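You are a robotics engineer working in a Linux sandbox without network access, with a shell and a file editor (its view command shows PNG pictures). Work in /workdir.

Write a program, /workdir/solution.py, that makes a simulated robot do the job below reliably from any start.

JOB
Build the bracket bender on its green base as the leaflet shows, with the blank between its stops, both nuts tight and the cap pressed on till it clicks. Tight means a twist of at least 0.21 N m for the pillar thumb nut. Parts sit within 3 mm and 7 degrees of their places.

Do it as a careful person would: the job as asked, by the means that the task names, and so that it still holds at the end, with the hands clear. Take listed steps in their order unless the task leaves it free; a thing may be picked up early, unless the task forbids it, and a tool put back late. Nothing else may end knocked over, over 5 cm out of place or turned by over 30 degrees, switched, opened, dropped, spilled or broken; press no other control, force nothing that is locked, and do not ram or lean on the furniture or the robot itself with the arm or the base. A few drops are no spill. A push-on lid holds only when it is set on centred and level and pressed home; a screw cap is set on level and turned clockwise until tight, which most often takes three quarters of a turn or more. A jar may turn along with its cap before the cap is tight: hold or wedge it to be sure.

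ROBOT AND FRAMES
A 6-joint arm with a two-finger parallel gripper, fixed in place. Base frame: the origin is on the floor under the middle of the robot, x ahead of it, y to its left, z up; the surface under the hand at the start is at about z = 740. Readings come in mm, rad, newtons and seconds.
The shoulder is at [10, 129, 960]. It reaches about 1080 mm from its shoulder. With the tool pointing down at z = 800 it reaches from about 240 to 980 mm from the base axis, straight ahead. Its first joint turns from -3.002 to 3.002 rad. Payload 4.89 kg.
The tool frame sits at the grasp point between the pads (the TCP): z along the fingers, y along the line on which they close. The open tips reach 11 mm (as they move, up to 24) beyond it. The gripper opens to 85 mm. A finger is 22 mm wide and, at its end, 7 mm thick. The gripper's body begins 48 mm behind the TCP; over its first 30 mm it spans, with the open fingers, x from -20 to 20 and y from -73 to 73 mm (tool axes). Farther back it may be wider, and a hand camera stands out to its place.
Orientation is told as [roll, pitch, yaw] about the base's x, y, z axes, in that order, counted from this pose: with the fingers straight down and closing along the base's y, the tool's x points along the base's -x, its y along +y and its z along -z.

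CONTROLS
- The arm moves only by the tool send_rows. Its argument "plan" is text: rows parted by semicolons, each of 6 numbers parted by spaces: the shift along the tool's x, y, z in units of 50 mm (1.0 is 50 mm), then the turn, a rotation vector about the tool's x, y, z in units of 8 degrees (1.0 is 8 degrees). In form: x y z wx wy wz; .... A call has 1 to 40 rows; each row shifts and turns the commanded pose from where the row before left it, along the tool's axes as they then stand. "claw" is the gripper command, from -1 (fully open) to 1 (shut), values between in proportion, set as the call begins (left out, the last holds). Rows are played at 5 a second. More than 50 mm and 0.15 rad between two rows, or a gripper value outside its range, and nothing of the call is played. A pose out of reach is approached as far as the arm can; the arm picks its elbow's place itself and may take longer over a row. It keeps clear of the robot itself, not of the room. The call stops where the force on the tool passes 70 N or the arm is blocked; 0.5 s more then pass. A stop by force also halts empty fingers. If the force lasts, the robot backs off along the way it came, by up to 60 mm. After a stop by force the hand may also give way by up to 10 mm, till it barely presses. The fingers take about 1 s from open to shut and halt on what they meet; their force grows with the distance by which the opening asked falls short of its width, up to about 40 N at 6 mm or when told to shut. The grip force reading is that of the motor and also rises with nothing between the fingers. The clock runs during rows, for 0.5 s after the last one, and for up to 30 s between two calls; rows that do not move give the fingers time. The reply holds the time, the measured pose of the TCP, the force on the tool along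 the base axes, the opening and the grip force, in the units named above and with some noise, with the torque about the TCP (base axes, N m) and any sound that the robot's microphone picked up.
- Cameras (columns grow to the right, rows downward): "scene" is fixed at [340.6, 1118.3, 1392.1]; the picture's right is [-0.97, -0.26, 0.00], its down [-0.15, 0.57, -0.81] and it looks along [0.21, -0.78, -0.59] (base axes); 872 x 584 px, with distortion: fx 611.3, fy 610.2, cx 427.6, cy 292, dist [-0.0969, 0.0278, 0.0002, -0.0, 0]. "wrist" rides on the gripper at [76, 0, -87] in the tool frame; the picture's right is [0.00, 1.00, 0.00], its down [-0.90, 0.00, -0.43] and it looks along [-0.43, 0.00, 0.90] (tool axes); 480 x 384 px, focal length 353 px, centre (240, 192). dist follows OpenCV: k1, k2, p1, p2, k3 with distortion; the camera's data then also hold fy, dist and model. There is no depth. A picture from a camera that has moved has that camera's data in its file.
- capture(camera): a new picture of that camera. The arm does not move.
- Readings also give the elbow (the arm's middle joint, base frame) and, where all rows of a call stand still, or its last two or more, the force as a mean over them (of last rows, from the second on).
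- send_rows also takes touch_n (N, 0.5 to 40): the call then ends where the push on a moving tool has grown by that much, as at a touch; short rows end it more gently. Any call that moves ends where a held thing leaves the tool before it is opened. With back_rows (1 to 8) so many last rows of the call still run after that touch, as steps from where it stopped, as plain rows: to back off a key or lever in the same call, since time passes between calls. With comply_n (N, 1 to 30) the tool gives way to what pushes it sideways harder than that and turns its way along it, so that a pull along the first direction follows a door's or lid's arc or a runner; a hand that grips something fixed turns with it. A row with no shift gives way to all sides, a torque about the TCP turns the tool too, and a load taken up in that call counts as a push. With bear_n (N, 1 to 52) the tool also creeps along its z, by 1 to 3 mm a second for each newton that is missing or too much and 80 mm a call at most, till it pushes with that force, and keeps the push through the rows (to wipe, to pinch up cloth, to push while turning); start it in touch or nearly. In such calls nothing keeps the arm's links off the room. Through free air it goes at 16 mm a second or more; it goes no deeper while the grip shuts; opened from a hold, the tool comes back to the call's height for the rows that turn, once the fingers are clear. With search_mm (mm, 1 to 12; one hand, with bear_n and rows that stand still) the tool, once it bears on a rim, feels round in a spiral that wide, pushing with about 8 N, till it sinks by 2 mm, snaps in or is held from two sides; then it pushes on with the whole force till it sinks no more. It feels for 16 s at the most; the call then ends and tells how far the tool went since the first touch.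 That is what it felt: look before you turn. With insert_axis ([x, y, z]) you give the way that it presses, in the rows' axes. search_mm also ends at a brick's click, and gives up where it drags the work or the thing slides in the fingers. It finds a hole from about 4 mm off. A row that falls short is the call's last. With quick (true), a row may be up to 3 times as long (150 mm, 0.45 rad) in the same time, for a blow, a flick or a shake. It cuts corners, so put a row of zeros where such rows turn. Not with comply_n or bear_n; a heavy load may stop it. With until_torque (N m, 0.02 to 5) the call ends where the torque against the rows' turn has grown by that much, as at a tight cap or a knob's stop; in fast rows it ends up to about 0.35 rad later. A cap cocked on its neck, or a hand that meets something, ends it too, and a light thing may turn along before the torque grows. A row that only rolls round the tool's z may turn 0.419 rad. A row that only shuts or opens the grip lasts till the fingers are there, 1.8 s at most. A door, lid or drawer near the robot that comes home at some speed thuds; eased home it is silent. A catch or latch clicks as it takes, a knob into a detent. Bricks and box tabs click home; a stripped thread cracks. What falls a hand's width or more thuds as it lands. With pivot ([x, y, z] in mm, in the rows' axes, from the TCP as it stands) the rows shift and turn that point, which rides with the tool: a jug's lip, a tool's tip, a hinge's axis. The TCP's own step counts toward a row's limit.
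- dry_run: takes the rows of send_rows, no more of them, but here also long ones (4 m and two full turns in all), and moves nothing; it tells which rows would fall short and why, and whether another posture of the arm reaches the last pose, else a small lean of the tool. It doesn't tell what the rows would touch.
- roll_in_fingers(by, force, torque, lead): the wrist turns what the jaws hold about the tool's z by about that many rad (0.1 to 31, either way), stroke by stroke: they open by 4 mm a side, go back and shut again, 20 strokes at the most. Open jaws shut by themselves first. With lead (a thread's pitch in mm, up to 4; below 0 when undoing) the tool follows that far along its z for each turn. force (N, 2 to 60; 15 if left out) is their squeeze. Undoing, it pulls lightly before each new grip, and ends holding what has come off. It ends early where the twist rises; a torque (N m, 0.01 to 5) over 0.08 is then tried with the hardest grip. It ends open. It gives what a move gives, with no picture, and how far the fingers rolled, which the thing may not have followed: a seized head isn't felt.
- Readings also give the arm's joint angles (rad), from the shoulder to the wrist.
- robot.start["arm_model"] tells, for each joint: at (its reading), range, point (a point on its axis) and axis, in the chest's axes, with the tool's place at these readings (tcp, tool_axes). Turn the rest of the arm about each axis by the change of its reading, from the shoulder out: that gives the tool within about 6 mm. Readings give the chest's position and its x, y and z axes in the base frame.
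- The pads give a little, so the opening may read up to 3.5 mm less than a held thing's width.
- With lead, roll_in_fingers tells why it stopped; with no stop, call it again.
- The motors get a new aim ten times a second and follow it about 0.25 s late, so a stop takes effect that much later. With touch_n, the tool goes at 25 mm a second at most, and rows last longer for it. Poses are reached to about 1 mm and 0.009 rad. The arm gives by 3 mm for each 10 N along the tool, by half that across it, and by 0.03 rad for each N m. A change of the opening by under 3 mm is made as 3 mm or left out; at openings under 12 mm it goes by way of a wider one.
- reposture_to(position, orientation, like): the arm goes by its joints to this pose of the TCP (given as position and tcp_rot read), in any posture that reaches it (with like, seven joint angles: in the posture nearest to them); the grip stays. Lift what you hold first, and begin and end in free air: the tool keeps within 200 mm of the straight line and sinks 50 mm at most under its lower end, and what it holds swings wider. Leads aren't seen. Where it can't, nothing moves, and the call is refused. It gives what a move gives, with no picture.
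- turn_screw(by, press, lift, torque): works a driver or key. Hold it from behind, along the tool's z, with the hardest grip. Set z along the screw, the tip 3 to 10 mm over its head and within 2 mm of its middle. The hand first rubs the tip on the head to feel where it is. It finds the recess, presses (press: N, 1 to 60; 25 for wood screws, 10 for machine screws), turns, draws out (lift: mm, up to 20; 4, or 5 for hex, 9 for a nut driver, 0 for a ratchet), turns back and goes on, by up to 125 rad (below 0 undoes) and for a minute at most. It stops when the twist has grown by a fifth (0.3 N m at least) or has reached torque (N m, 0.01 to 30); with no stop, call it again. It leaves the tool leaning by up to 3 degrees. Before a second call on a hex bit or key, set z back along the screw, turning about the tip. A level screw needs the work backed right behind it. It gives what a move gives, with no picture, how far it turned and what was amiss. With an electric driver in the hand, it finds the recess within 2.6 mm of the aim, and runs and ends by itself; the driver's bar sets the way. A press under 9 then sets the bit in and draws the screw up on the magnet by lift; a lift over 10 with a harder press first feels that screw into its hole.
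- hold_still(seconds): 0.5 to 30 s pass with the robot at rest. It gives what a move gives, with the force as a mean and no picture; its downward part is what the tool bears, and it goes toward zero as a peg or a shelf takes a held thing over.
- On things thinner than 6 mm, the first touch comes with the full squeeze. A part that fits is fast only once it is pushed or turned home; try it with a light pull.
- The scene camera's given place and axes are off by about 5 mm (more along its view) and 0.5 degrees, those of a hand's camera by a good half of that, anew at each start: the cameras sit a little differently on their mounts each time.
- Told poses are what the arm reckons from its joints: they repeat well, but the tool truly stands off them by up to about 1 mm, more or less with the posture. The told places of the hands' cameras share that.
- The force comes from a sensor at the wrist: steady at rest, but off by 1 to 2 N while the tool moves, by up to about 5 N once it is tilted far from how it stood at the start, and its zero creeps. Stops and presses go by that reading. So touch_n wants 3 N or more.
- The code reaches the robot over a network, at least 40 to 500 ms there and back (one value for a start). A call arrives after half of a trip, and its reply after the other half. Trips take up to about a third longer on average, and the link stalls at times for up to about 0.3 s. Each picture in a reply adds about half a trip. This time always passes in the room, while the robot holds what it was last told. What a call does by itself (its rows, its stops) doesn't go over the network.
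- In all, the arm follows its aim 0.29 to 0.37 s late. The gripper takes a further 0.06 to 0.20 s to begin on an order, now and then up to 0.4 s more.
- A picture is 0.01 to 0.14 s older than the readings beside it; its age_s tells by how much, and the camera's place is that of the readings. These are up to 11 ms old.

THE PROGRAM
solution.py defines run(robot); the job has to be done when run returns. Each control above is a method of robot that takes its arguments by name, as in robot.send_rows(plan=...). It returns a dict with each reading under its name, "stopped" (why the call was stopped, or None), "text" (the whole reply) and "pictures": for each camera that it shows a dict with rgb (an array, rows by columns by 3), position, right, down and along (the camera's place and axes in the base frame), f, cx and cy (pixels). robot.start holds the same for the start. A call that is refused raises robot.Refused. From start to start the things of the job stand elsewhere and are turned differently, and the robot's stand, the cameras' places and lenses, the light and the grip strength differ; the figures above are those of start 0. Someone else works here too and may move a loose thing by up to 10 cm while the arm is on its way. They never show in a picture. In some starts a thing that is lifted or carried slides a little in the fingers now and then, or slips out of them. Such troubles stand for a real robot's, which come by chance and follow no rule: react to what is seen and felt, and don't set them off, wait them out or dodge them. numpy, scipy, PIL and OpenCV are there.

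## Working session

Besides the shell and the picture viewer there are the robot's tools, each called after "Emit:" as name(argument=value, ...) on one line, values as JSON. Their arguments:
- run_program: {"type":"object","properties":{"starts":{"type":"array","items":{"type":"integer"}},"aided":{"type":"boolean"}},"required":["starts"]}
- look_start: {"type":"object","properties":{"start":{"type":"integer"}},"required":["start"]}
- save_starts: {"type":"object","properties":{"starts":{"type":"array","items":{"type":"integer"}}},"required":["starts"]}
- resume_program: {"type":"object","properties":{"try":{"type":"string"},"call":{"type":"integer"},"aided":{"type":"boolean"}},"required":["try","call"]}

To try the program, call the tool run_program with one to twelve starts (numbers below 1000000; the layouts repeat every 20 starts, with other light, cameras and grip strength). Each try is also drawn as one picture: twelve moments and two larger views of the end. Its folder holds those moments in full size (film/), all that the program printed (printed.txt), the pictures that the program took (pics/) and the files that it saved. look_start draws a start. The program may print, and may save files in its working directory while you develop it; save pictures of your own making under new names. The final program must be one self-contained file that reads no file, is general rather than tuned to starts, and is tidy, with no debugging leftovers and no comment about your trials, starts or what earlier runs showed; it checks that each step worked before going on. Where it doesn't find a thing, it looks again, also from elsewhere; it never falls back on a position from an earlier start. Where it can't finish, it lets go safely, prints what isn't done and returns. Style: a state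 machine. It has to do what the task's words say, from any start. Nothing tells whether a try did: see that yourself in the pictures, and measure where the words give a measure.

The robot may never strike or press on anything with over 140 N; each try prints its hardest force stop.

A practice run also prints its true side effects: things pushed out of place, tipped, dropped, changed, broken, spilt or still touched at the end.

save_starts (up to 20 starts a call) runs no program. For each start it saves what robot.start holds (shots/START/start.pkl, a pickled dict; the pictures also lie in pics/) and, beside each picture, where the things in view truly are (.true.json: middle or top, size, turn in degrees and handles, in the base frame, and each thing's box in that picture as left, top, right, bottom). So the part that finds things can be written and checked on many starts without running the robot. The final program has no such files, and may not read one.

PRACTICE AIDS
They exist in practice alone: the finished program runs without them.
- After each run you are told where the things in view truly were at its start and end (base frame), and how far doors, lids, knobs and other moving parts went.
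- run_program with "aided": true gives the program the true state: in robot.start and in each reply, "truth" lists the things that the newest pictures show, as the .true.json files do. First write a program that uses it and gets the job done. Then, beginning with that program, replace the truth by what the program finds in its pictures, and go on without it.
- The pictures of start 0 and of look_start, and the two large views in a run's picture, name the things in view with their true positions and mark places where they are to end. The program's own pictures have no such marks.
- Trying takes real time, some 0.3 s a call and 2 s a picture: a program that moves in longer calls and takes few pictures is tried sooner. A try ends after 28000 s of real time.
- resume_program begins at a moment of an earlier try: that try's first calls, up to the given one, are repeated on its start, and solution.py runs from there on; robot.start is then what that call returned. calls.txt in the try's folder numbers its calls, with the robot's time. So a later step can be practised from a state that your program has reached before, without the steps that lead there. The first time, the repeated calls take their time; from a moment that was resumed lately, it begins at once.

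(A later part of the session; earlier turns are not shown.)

View /workdir/tmp/m0.jpg

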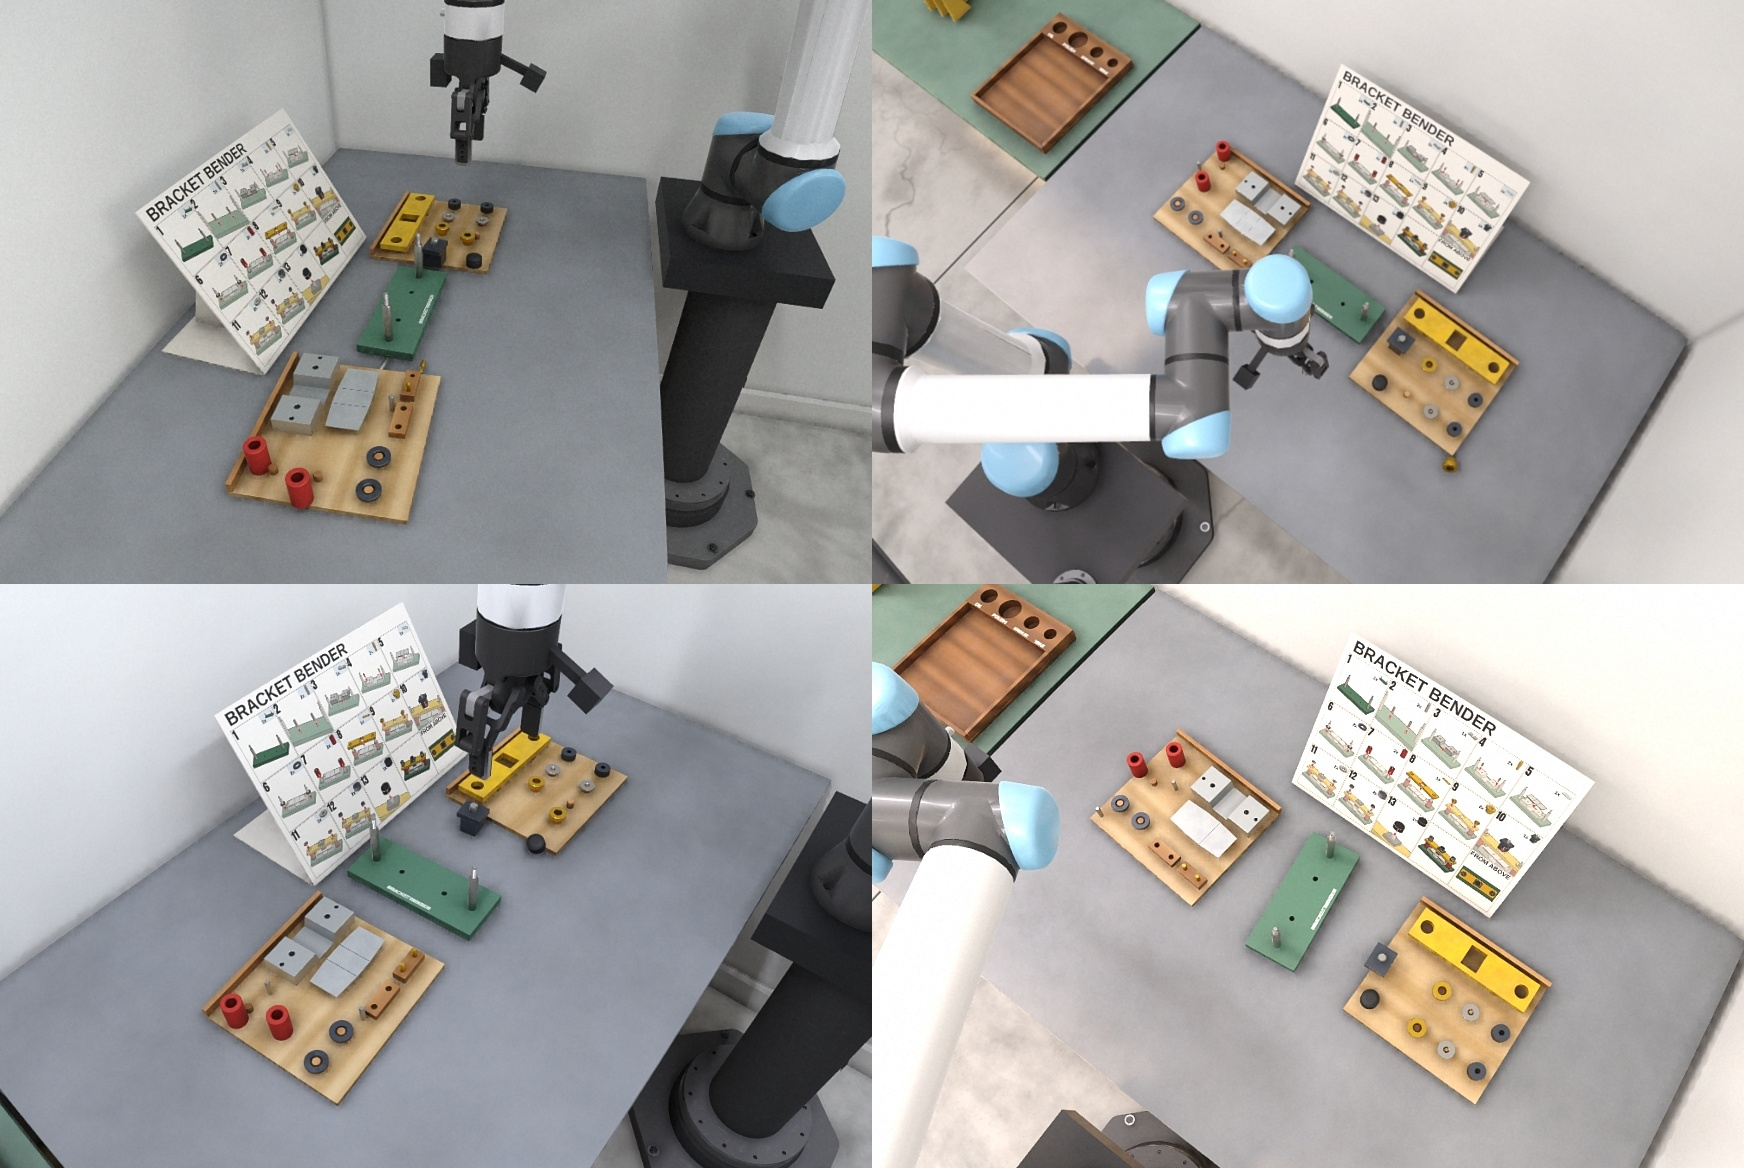

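View /workdir/tmp/mw.jpg

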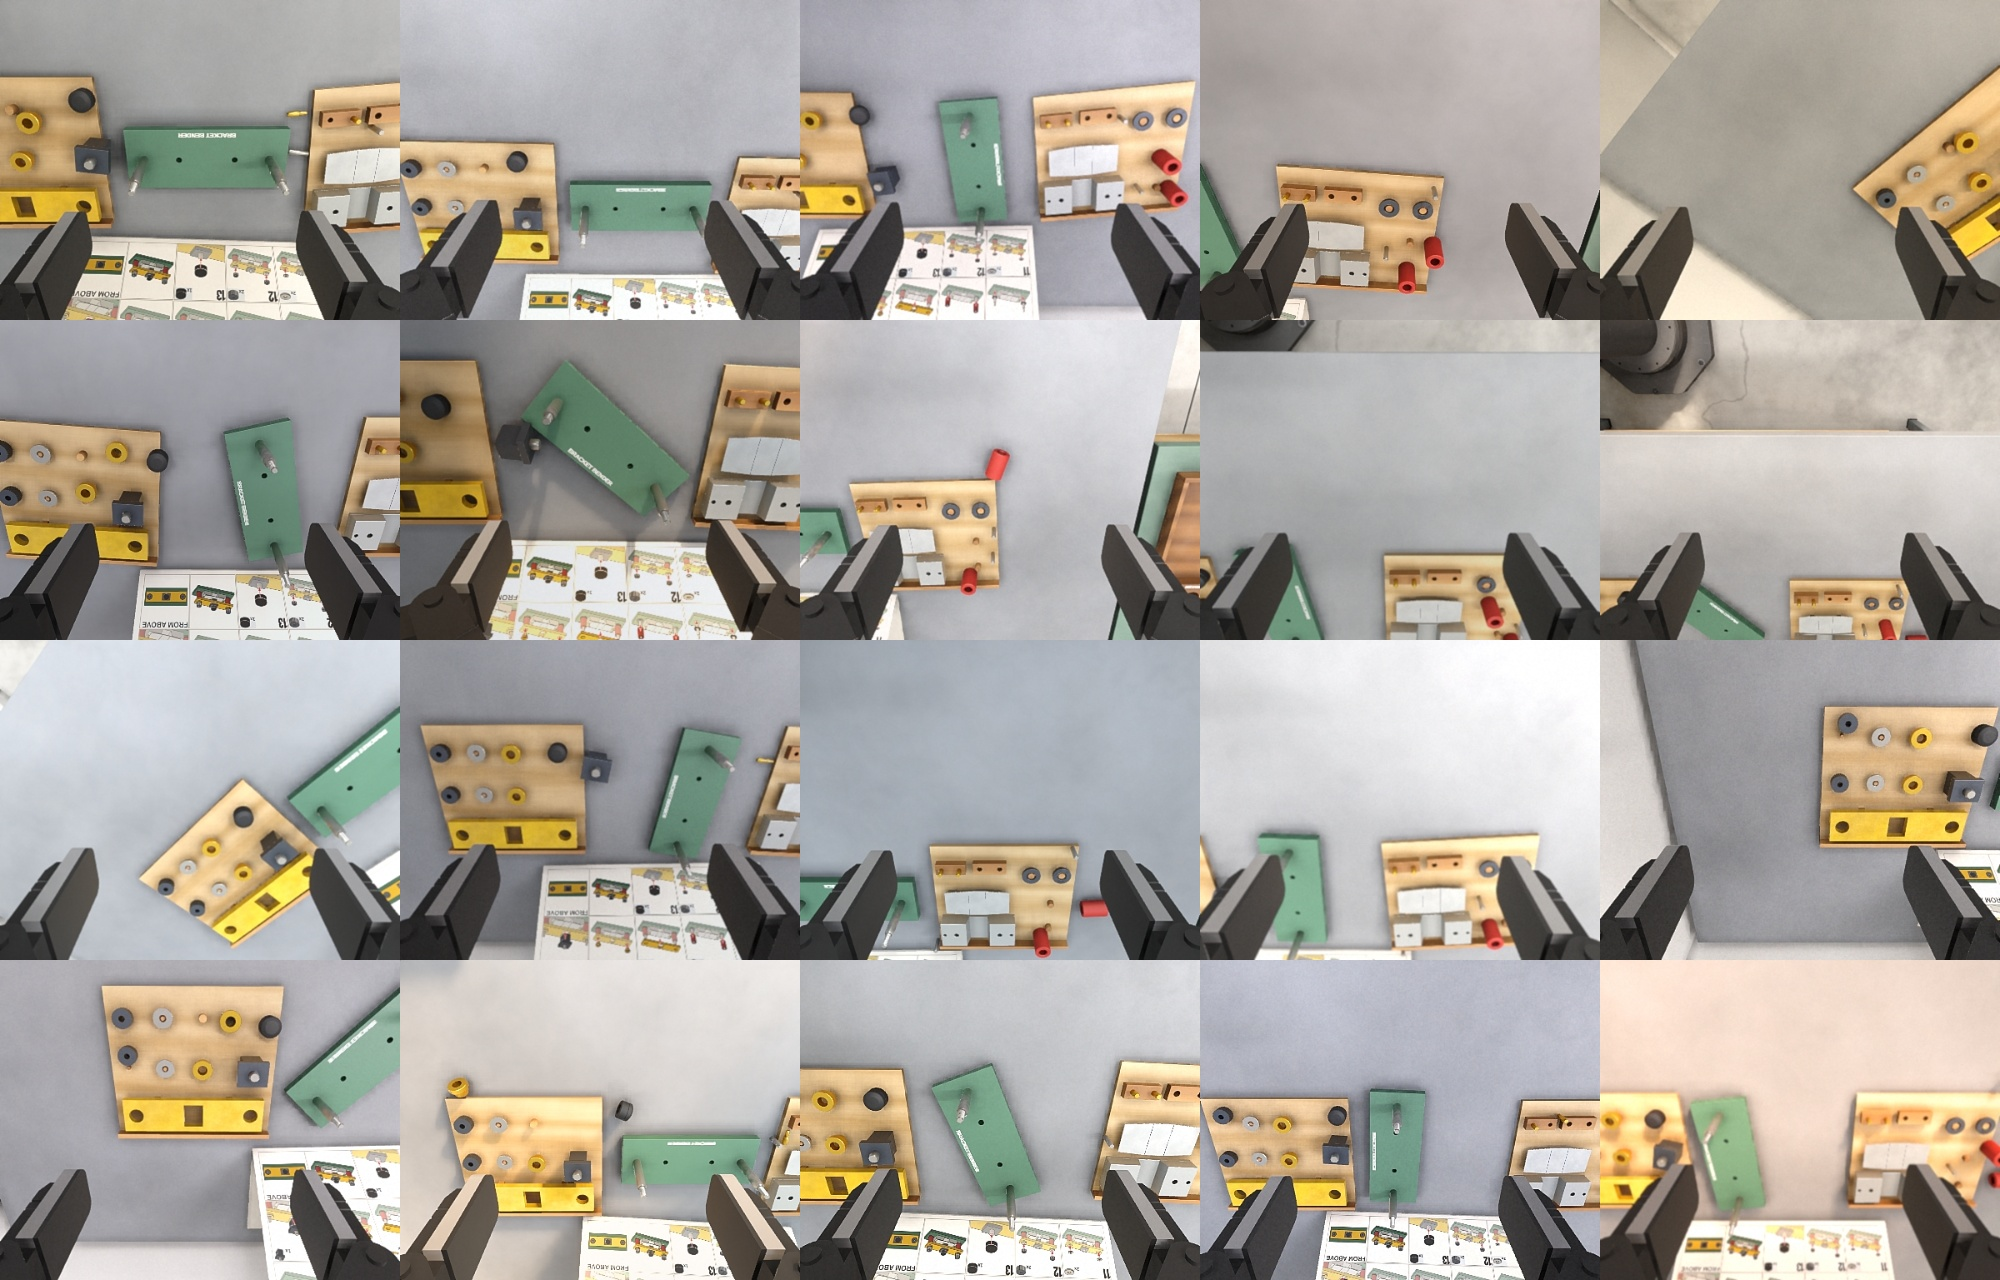

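View /workdir/tmp/m1.jpg

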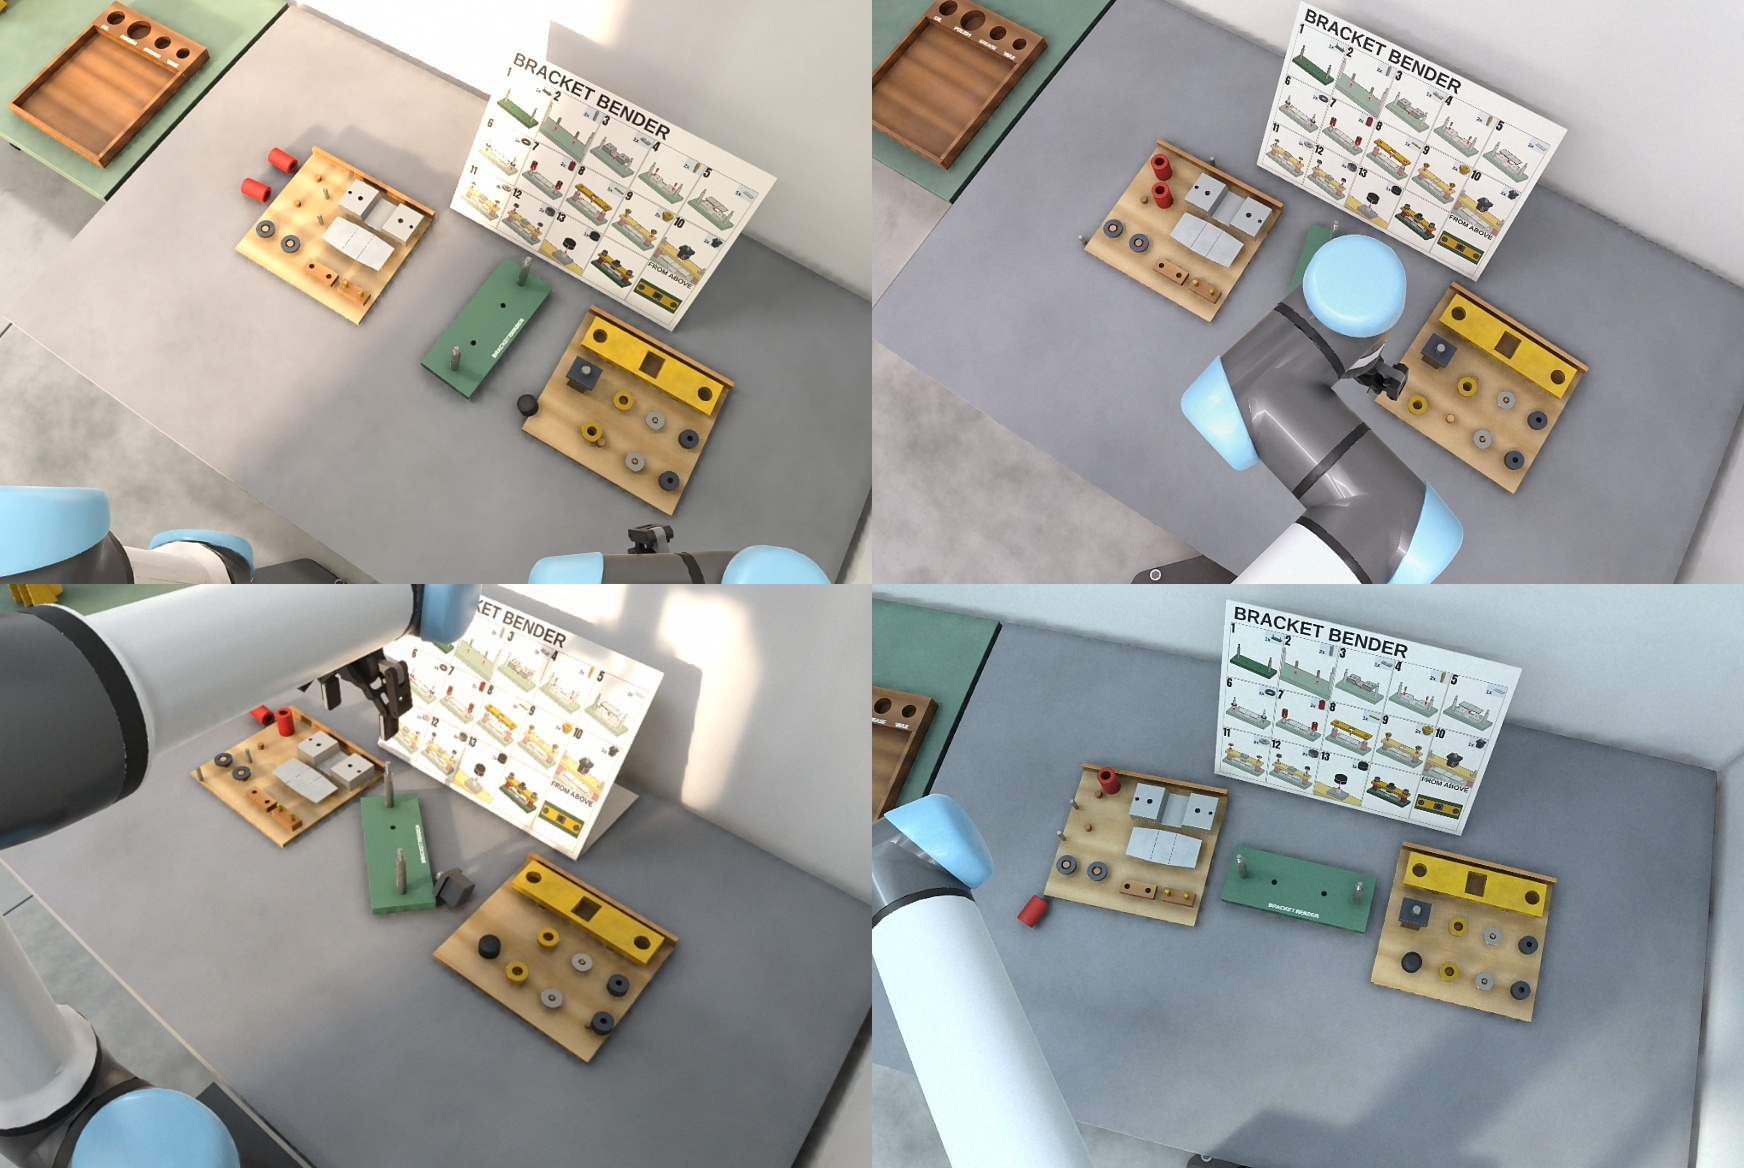

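View /workdir/tmp/m2.jpg

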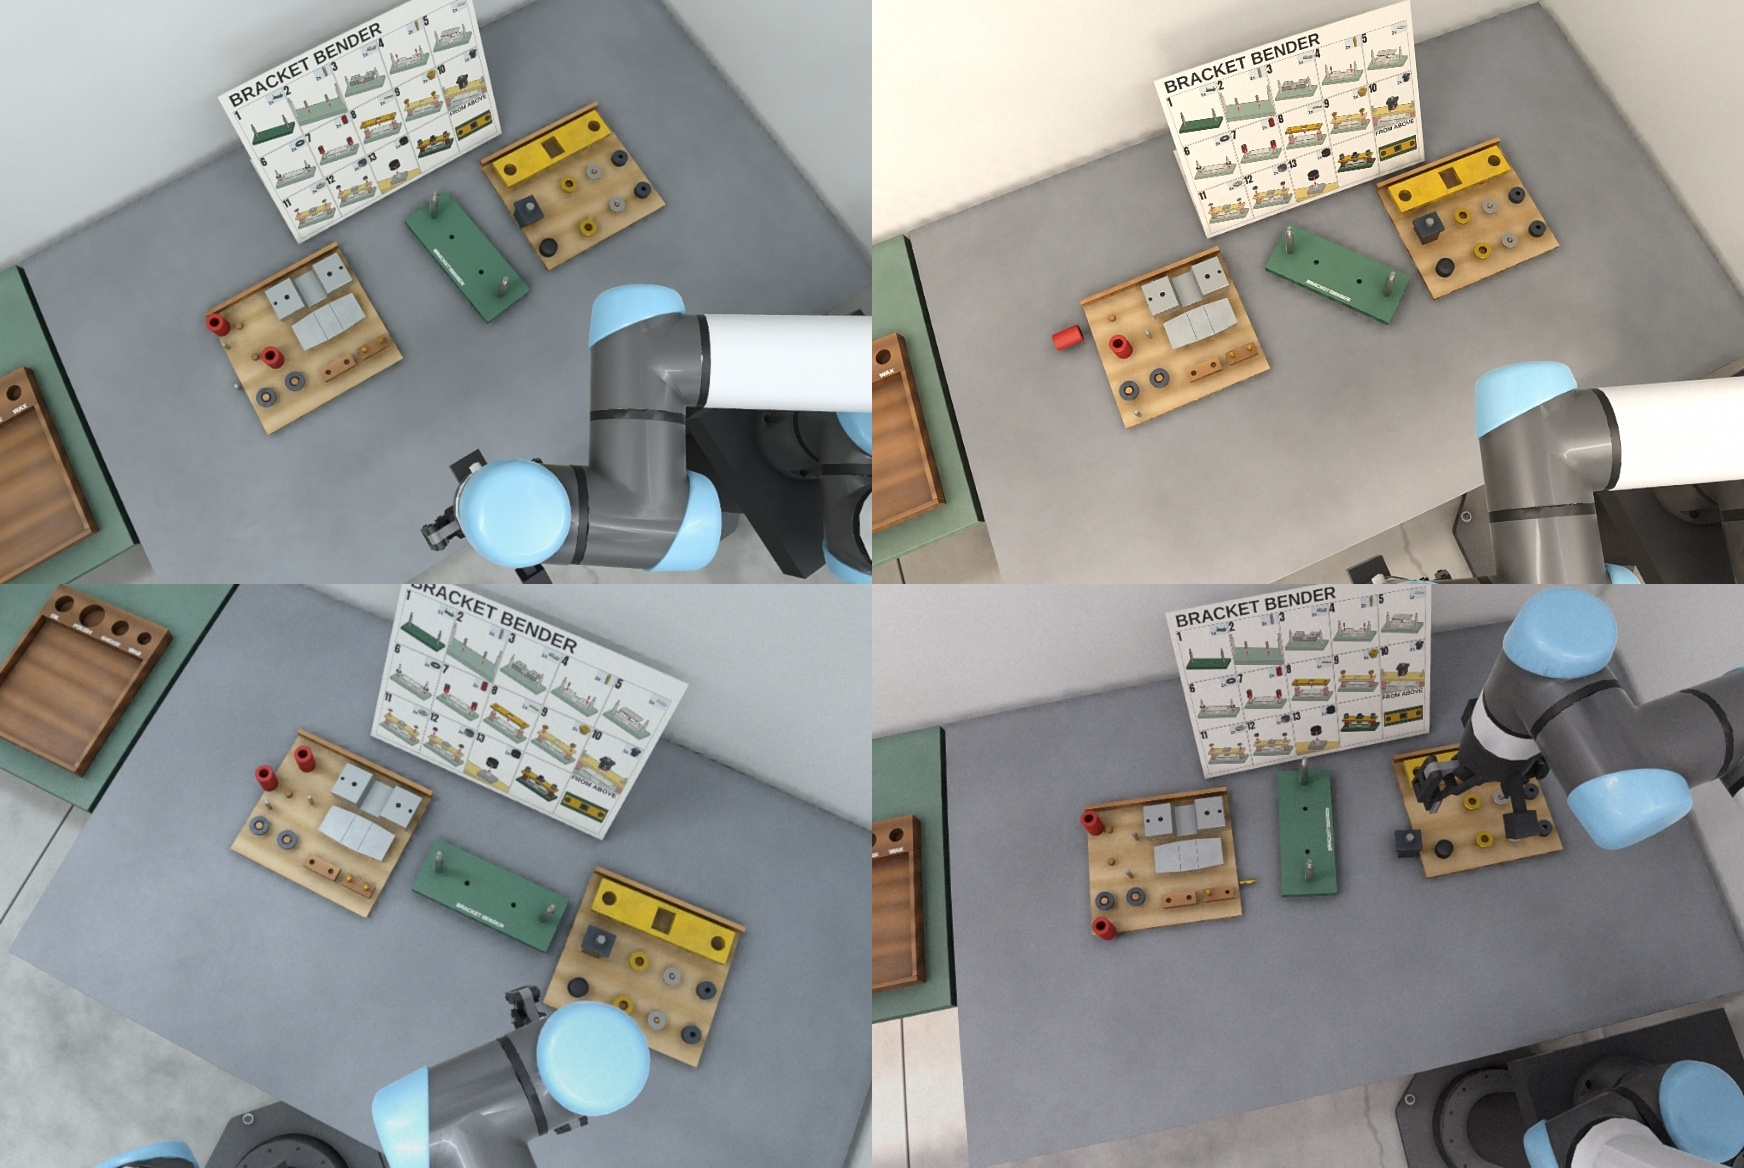

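View /workdir/tmp/m3.jpg

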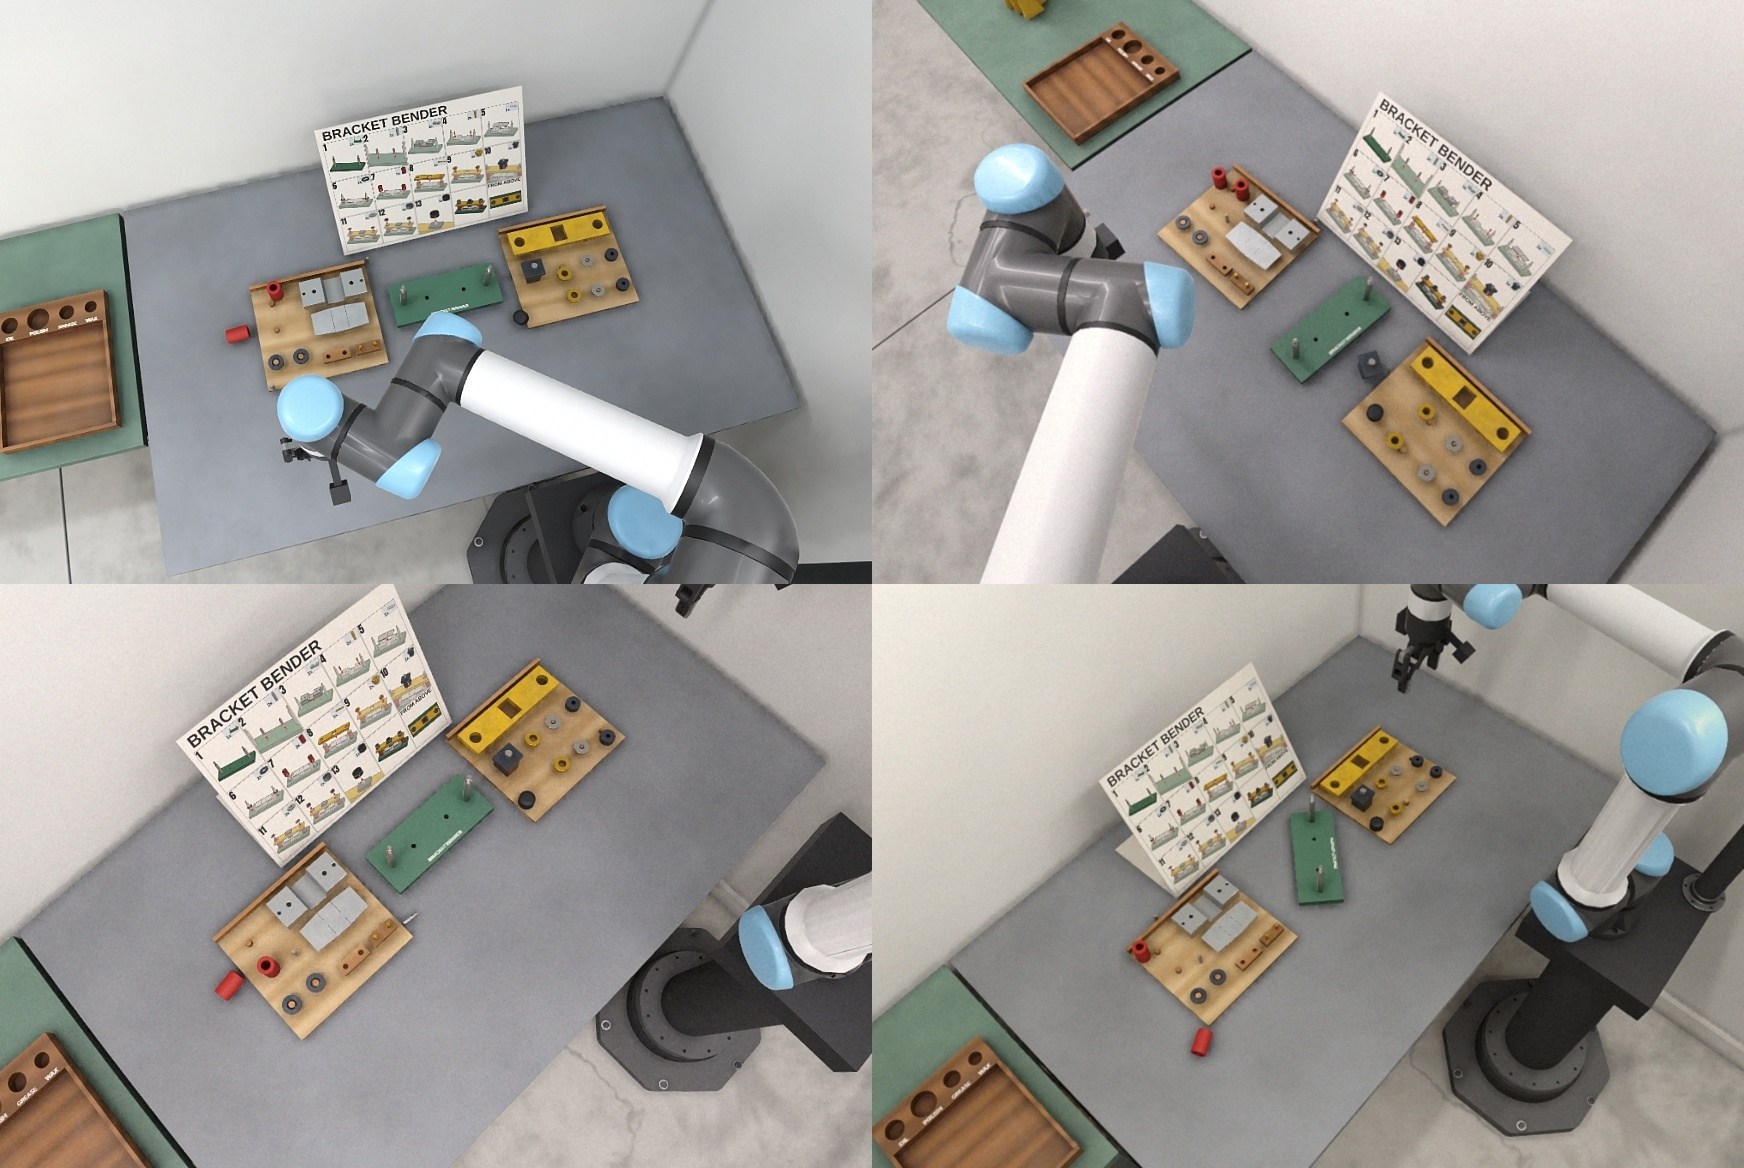

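View /workdir/tmp/m4.jpg

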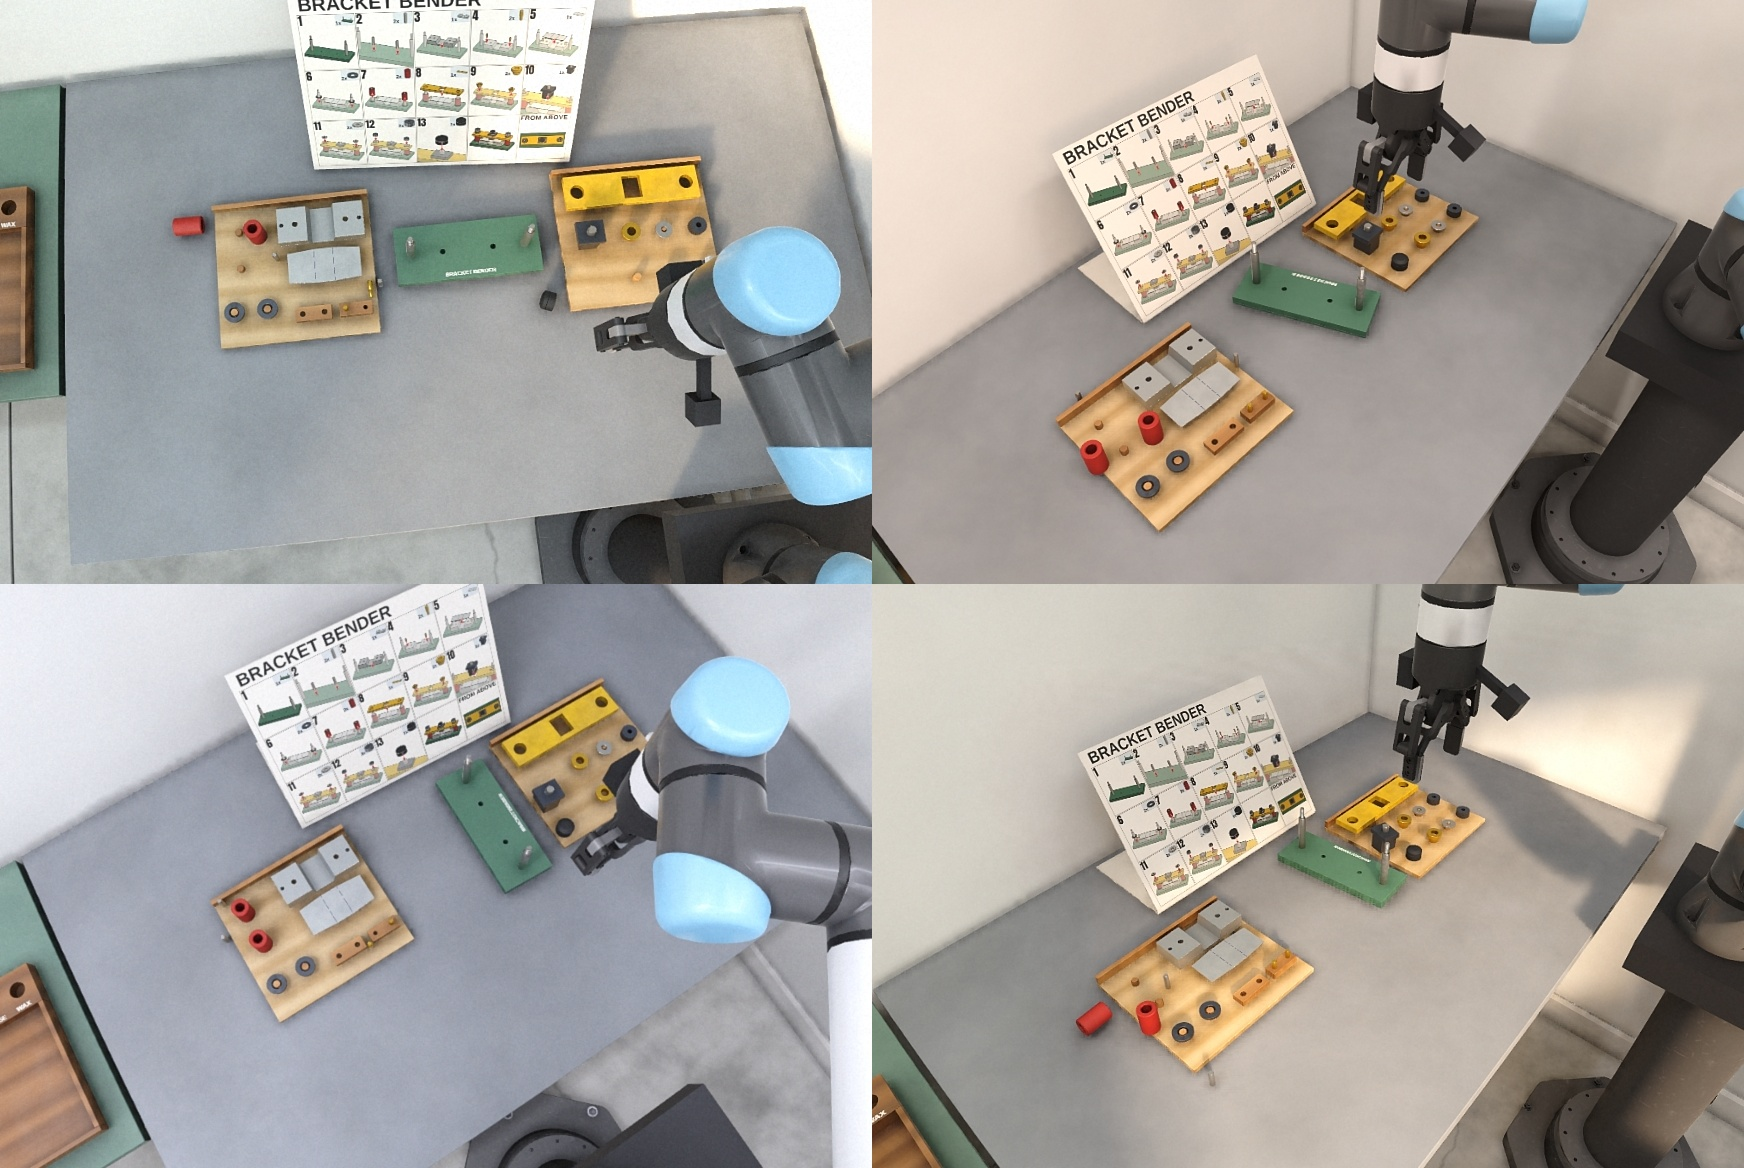

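```bash
cd /workdir
cat > solution.py <<'E'
import numpy as np, pickle, time
from scipy.spatial.transform import Rotation as Rot
R0=np.diag([-1.,1,-1])
def Rof(rpy): return Rot.from_euler('xyz',rpy).as_matrix()@R0
def run(robot):
    last=[robot.start]
    def go(p,R,**kw):
        r=last[0]; p0=np.array(r['position']); Ra=Rof(r['tcp_rot'])
        d=np.array(p)-p0; w=Rot.from_matrix(Ra.T@R).as_rotvec()
        n=int(max(1,np.ceil(np.linalg.norm(d)/40),np.ceil(np.linalg.norm(w)/0.12)))
        rows=[];Rc=Ra
        for i in range(n):
            rows.append(' '.join('%.5f'%v for v in list(Rc.T@d/n/50)+list(w/n/np.radians(8))))
            Rc=Rc@Rot.from_rotvec(w/n).as_matrix()
        t=time.time()
        r=robot.send_rows(plan=';'.join(rows),**kw); last[0]=r
        print('go',np.round(p,1),r['position'],r['tcp_rot'],r['time_s'],list(r['pictures']),r['stopped'],round(time.time()-t,2))
        return r
    def cap(name):
        t=time.time()
        r=robot.capture(camera='wrist'); 
        pickle.dump(r,open(name+'.pkl','wb')); print(name,round(time.time()-t,2),r['time_s'])
        return r
    print(robot.start['truth'])
    print(dir(robot))
    r=go([600,325,1050],Rof([0,-0.3,0])); print(r['text']); print(r.keys())
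    r=cap('a'); print(r['text'])
    for i,(y,z,x) in enumerate([(445,960,740),(325,960,740),(205,960,740),(445,880,690),(325,880,690),(205,880,690)]):
        go([x-20,y,z+10],Rof([0,-0.35,0])); cap('leaf%d'%i)
    go([600,325,950],Rof([0,0,0]))
    for i,(x,y,z) in enumerate([(600,325,880),(600,400,880),(560,530,830),(660,560,830),(540,670,830),(650,700,850),(670,100,830),(560,150,850),(570,60,820),(570,-30,820)]):
        go([x,y,max(z,900)],Rof([0,0,0]));go([x,y,z],Rof([0,0,0])); r=cap('part%d'%i); print([t['name'] for t in r['truth']])
        go([x,y,900],Rof([0,0,0]))
E
```

```text
(no output)
```

Emit:
run_program(starts=[0], aided=true)

```text
start 0: the program crashed; ended at 2 s after 2 calls; force stops 0; side effects: none; picture: runs/003_start0/film.png
truly, at the start (base frame, mm): bender base middle [600.0, 325.0, 794.0], turned -90.0 degrees; channel die middle [677.0, 559.0, 761.0], turned -85.0 degrees; scribed bracket blank middle [609.0, 554.0, 762.0], turned -85.0 degrees; punch plate middle [672.0, 50.0, 763.0], turned -90.0 degrees; forming punch middle [586.0, 173.0, 776.0], turned 83.0 degrees; steel dowel middle [552.0, 552.0, 764.0], turned -123.0 degrees; blank stop middle [537.0, 520.0, 763.0], turned -85.0 degrees; spring seat middle [537.0, 694.0, 759.0], turned -85.0 degrees; urethane spring middle [615.0, 721.0, 771.0], turned 69.0 degrees; guide bush middle [541.0, 88.0, 759.0], turned -72.0 degrees; pillar washer middle [526.0, 8.0, 759.0], turned -90.0 degrees; steel dowel middle [595.0, 460.0, 744.0], turned 173.0 degrees; blank stop middle [536.0, 450.0, 744.0], turned 93.0 degrees; spring seat middle [541.0, 642.0, 759.0], turned -85.0 degrees; urethane spring middle [688.0, 689.0, 771.0], turned 42.0 degrees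; guide bush middle [598.0, 64.0, 759.0], turned -90.0 degrees
truly, at the end (base frame, mm): bender base middle [600.0, 325.0, 794.0], turned -90.0 degrees; channel die middle [677.0, 559.0, 761.0], turned -85.0 degrees; scribed bracket blank middle [609.0, 554.0, 762.0], turned -85.0 degrees; punch plate middle [672.0, 50.0, 763.0], turned -90.0 degrees; forming punch middle [586.0, 173.0, 776.0], turned 83.0 degrees; steel dowel middle [552.0, 552.0, 764.0], turned -123.0 degrees; blank stop middle [537.0, 520.0, 763.0], turned -85.0 degrees; spring seat middle [537.0, 694.0, 759.0], turned -85.0 degrees; urethane spring middle [615.0, 721.0, 771.0], turned 69.0 degrees; guide bush middle [541.0, 88.0, 759.0], turned -72.0 degrees; pillar washer middle [526.0, 8.0, 759.0], turned -90.0 degrees; steel dowel middle [595.0, 460.0, 744.0], turned 173.0 degrees; blank stop middle [536.0, 450.0, 744.0], turned 93.0 degrees; spring seat middle [541.0, 642.0, 759.0], turned -85.0 degrees; urethane spring middle [688.0, 689.0, 771.0], turned 42.0 degrees; guide bush middle [598.0, 64.0, 759.0], turned -90.0 degrees
90.0, 'tilt': 0, 'foot_top_z': [757.0, 761.0]}, {'name': 'steel dowel', 'centre': [595.0, 460.0, 744.0], 'size': [8.0, 8.0, 30.0], 'yaw': 173.0, 'tilt': 90, 'foot_top_z': [739.0, 749.0]}, {'name': 'blank stop', 'centre': [536.0, 450.0, 744.0], 'size': [8.0, 8.0, 27.0], 'yaw': 93.0, 'tilt': 90, 'foot_top_z': [740.0, 748.0]}, {'name': 'spring seat', 'centre': [541.0, 642.0, 759.0], 'size': [32.0, 32.0, 5.0], 'yaw': -85.0, 'tilt': 0, 'foot_top_z': [757.0, 762.0]}, {'name': 'urethane spring', 'centre': [688.0, 689.0, 771.0], 'size': [29.0, 29.0, 45.0], 'yaw': 42.0, 'tilt': 0, 'foot_top_z': [749.0, 794.0]}, {'name': 'guide bush', 'centre': [598.0, 64.0, 759.0], 'size':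 [30.0, 30.0, 20.0], 'yaw': -90.0, 'tilt': 0, 'foot_top_z': [749.0, 768.0]}]
['Refused', '__class__', '__delattr__', '__dict__', '__dir__', '__doc__', '__eq__', '__firstlineno__', '__format__', '__ge__', '__getattr__', '__getattribute__', '__getstate__', '__gt__', '__hash__', '__init__', '__init_subclass__', '__le__', '__lt__', '__module__', '__ne__', '__new__', '__reduce__', '__reduce_ex__', '__repr__', '__setattr__', '__sizeof__', '__static_attributes__', '__str__', '__subclasshook__', '__weakref__', '_answer', '_n', 'start']
go [ 600  325 1050] [599.9, 324.6, 1050.0] [0.002, -0.297, -0.002] 1.4 [] None 0.88
time_s: 1.4
position: [599.9, 324.6, 1050.0]
tcp_rot: [0.002, -0.297, -0.002]
ft_force: [-0.5, 0.6, -0.7]
ft_torque: [-0.09, -0.08, -0.02]
width: 85.3
grip_force: 0.0
joint angles: [0.368, 0.202, 0.0, 1.684, 2.166, 1.676, 0.354]
elbow: [137.9, 36.9, 1376.0]
joints allow a turn about the tool's z of: [2.618, -3.316]
chest position: [0.1, -0.1, 960.1]
chest axes: [[1.0, 0.0, 0.0], [0.0, 1.0, 0.0], [0.0, 0.0, 1.0]]
dict_keys(['stopped', 'text', 'time_s', 'position', 'tcp_rot', 'ft_force', 'ft_torque', 'width', 'grip_force', 'joint angles', 'elbow', "joints allow a turn about the tool's z of", 'chest position', 'chest axes', 'truth', 'pictures'])
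Traceback (most recent call last):
  File "solution.py", line 27, in run
    r=cap('a'); print(r['text'])
  File "solution.py", line 22, in cap
    pickle.dump(r,open(name+'.pkl','wb')); print(name,round(time.time()-t,2),r['time_s'])
                                                                             ~^^^^^^^^^^
KeyError: 'time_s'
```

```bash
cd /workdir; sed -i "s/round(time.time()-t,2),r\['time_s'\])/round(time.time()-t,2),list(r))/; s/print(robot.start\['truth'\])/pass/; s/print(dir(robot))/pass/" solution.py
```

```text
(no output)
```

Emit:
run_program(starts=[0], aided=true)

```text
start 0: the program ran to its end; ended at 62 s after 55 calls; force stops 0; side effects: none; picture: runs/004_start0/film.png
truly, at the start (base frame, mm): bender base middle [600.0, 325.0, 794.0], turned -90.0 degrees; channel die middle [677.0, 559.0, 761.0], turned -85.0 degrees; scribed bracket blank middle [609.0, 554.0, 762.0], turned -85.0 degrees; punch plate middle [672.0, 50.0, 763.0], turned -90.0 degrees; forming punch middle [586.0, 173.0, 776.0], turned 83.0 degrees; steel dowel middle [552.0, 552.0, 764.0], turned -123.0 degrees; blank stop middle [537.0, 520.0, 763.0], turned -85.0 degrees; spring seat middle [537.0, 694.0, 759.0], turned -85.0 degrees; urethane spring middle [615.0, 721.0, 771.0], turned 69.0 degrees; guide bush middle [541.0, 88.0, 759.0], turned -72.0 degrees; pillar washer middle [526.0, 8.0, 759.0], turned -90.0 degrees; steel dowel middle [595.0, 460.0, 744.0], turned 173.0 degrees; blank stop middle [536.0, 450.0, 744.0], turned 93.0 degrees; spring seat middle [541.0, 642.0, 759.0], turned -85.0 degrees; urethane spring middle [688.0, 689.0, 771.0], turned 42.0 degrees; guide bush middle [598.0, 64.0, 759.0], turned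 -90.0 degrees
truly, at the end (base frame, mm): bender base middle [600.0, 325.0, 794.0], turned -90.0 degrees; channel die middle [677.0, 559.0, 761.0], turned -85.0 degrees; scribed bracket blank middle [609.0, 554.0, 762.0], turned -85.0 degrees; punch plate middle [672.0, 50.0, 763.0], turned -90.0 degrees; forming punch middle [586.0, 173.0, 776.0], turned 83.0 degrees; steel dowel middle [552.0, 552.0, 764.0], turned -123.0 degrees; blank stop middle [537.0, 520.0, 763.0], turned -85.0 degrees; spring seat middle [537.0, 694.0, 759.0], turned -85.0 degrees; urethane spring middle [615.0, 721.0, 771.0], turned 69.0 degrees; guide bush middle [541.0, 88.0, 759.0], turned -72.0 degrees; pillar washer middle [526.0, 8.0, 759.0], turned -90.0 degrees; steel dowel middle [595.0, 460.0, 744.0], turned 173.0 degrees; blank stop middle [536.0, 450.0, 744.0], turned 93.0 degrees; spring seat middle [541.0, 642.0, 759.0], turned -85.0 degrees; urethane spring middle [688.0, 689.0, 771.0], turned 42.0 degrees; guide bush middle [598.0, 64.0, 759.0], turned -90.0 degrees
'forming punch', 'steel dowel', 'blank stop', 'spring seat', 'urethane spring', 'guide bush', 'pillar washer', 'steel dowel', 'blank stop', 'spring seat', 'urethane spring', 'guide bush']
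go [650 700 900] [648.6, 698.0, 873.4] [0.002, -0.005, -0.002] 41.9 [] None 0.96
go [670 100 900] [671.6, 99.8, 900.4] [0.004, -0.005, -0.002] 45.9 [] None 3.04
go [670 100 830] [669.3, 99.0, 830.7] [-0.002, 0.005, 0.007] 47.2 [] None 1.67
part6 0.75 ['stopped', 'text', 'taken', 'truth', 'pictures']
['bender base', 'channel die', 'scribed bracket blank', 'punch plate', 'forming punch', 'steel dowel', 'blank stop', 'spring seat', 'urethane spring', 'guide bush', 'pillar washer', 'steel dowel', 'blank stop', 'spring seat', 'urethane spring', 'guide bush']
go [670 100 900] [669.8, 100.6, 899.6] [-0.002, 0.002, -0.002] 48.8 [] None 1.12
go [560 150 900] [560.2, 150.2, 899.6] [-0.003, 0.0, -0.002] 50.5 [] None 1.3
go [560 150 850] [559.8, 150.0, 850.7] [0.0, -0.002, 0.007] 51.8 [] None 0.93
part7 1.35 ['stopped', 'text', 'taken', 'truth', 'pictures']
['bender base', 'channel die', 'scribed bracket blank', 'punch plate', 'forming punch', 'steel dowel', 'blank stop', 'spring seat', 'urethane spring', 'guide bush', 'pillar washer', 'steel dowel', 'blank stop', 'spring seat', 'urethane spring', 'guide bush']
go [560 150 900] [559.6, 149.9, 899.2] [0.0, -0.003, -0.001] 53.4 [] None 1.08
go [570  60 900] [570.8, 59.7, 899.5] [0.002, 0.005, -0.002] 54.9 [] None 1.03
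go [570  60 820] [569.9, 60.0, 820.2] [-0.002, 0.0, -0.002] 56.2 [] None 0.94
part8 0.88 ['stopped', 'text', 'taken', 'truth', 'pictures']
['bender base', 'channel die', 'scribed bracket blank', 'punch plate', 'forming punch', 'steel dowel', 'blank stop', 'spring seat', 'urethane spring', 'guide bush', 'pillar washer', 'steel dowel', 'blank stop', 'spring seat', 'urethane spring', 'guide bush']
go [570  60 900] [569.8, 60.2, 900.1] [0.002, -0.004, -0.002] 57.8 [] None 1.13
go [570 -30 900] [570.0, -30.6, 899.9] [0.004, -0.002, -0.002] 59.3 [] None 1.84
go [570 -30 820] [570.3, -29.9, 819.9] [0.0, 0.009, 0.007] 60.6 [] None 1.15
part9 0.86 ['stopped', 'text', 'taken', 'truth', 'pictures']
['bender base', 'channel die', 'scribed bracket blank', 'punch plate', 'forming punch', 'steel dowel', 'blank stop', 'spring seat', 'urethane spring', 'guide bush', 'pillar washer', 'steel dowel', 'blank stop', 'spring seat', 'urethane spring', 'guide bush']
go [570 -30 900] [569.5, -29.7, 899.9] [-0.007, -0.003, -0.002] 62.3 [] None 1.2
```

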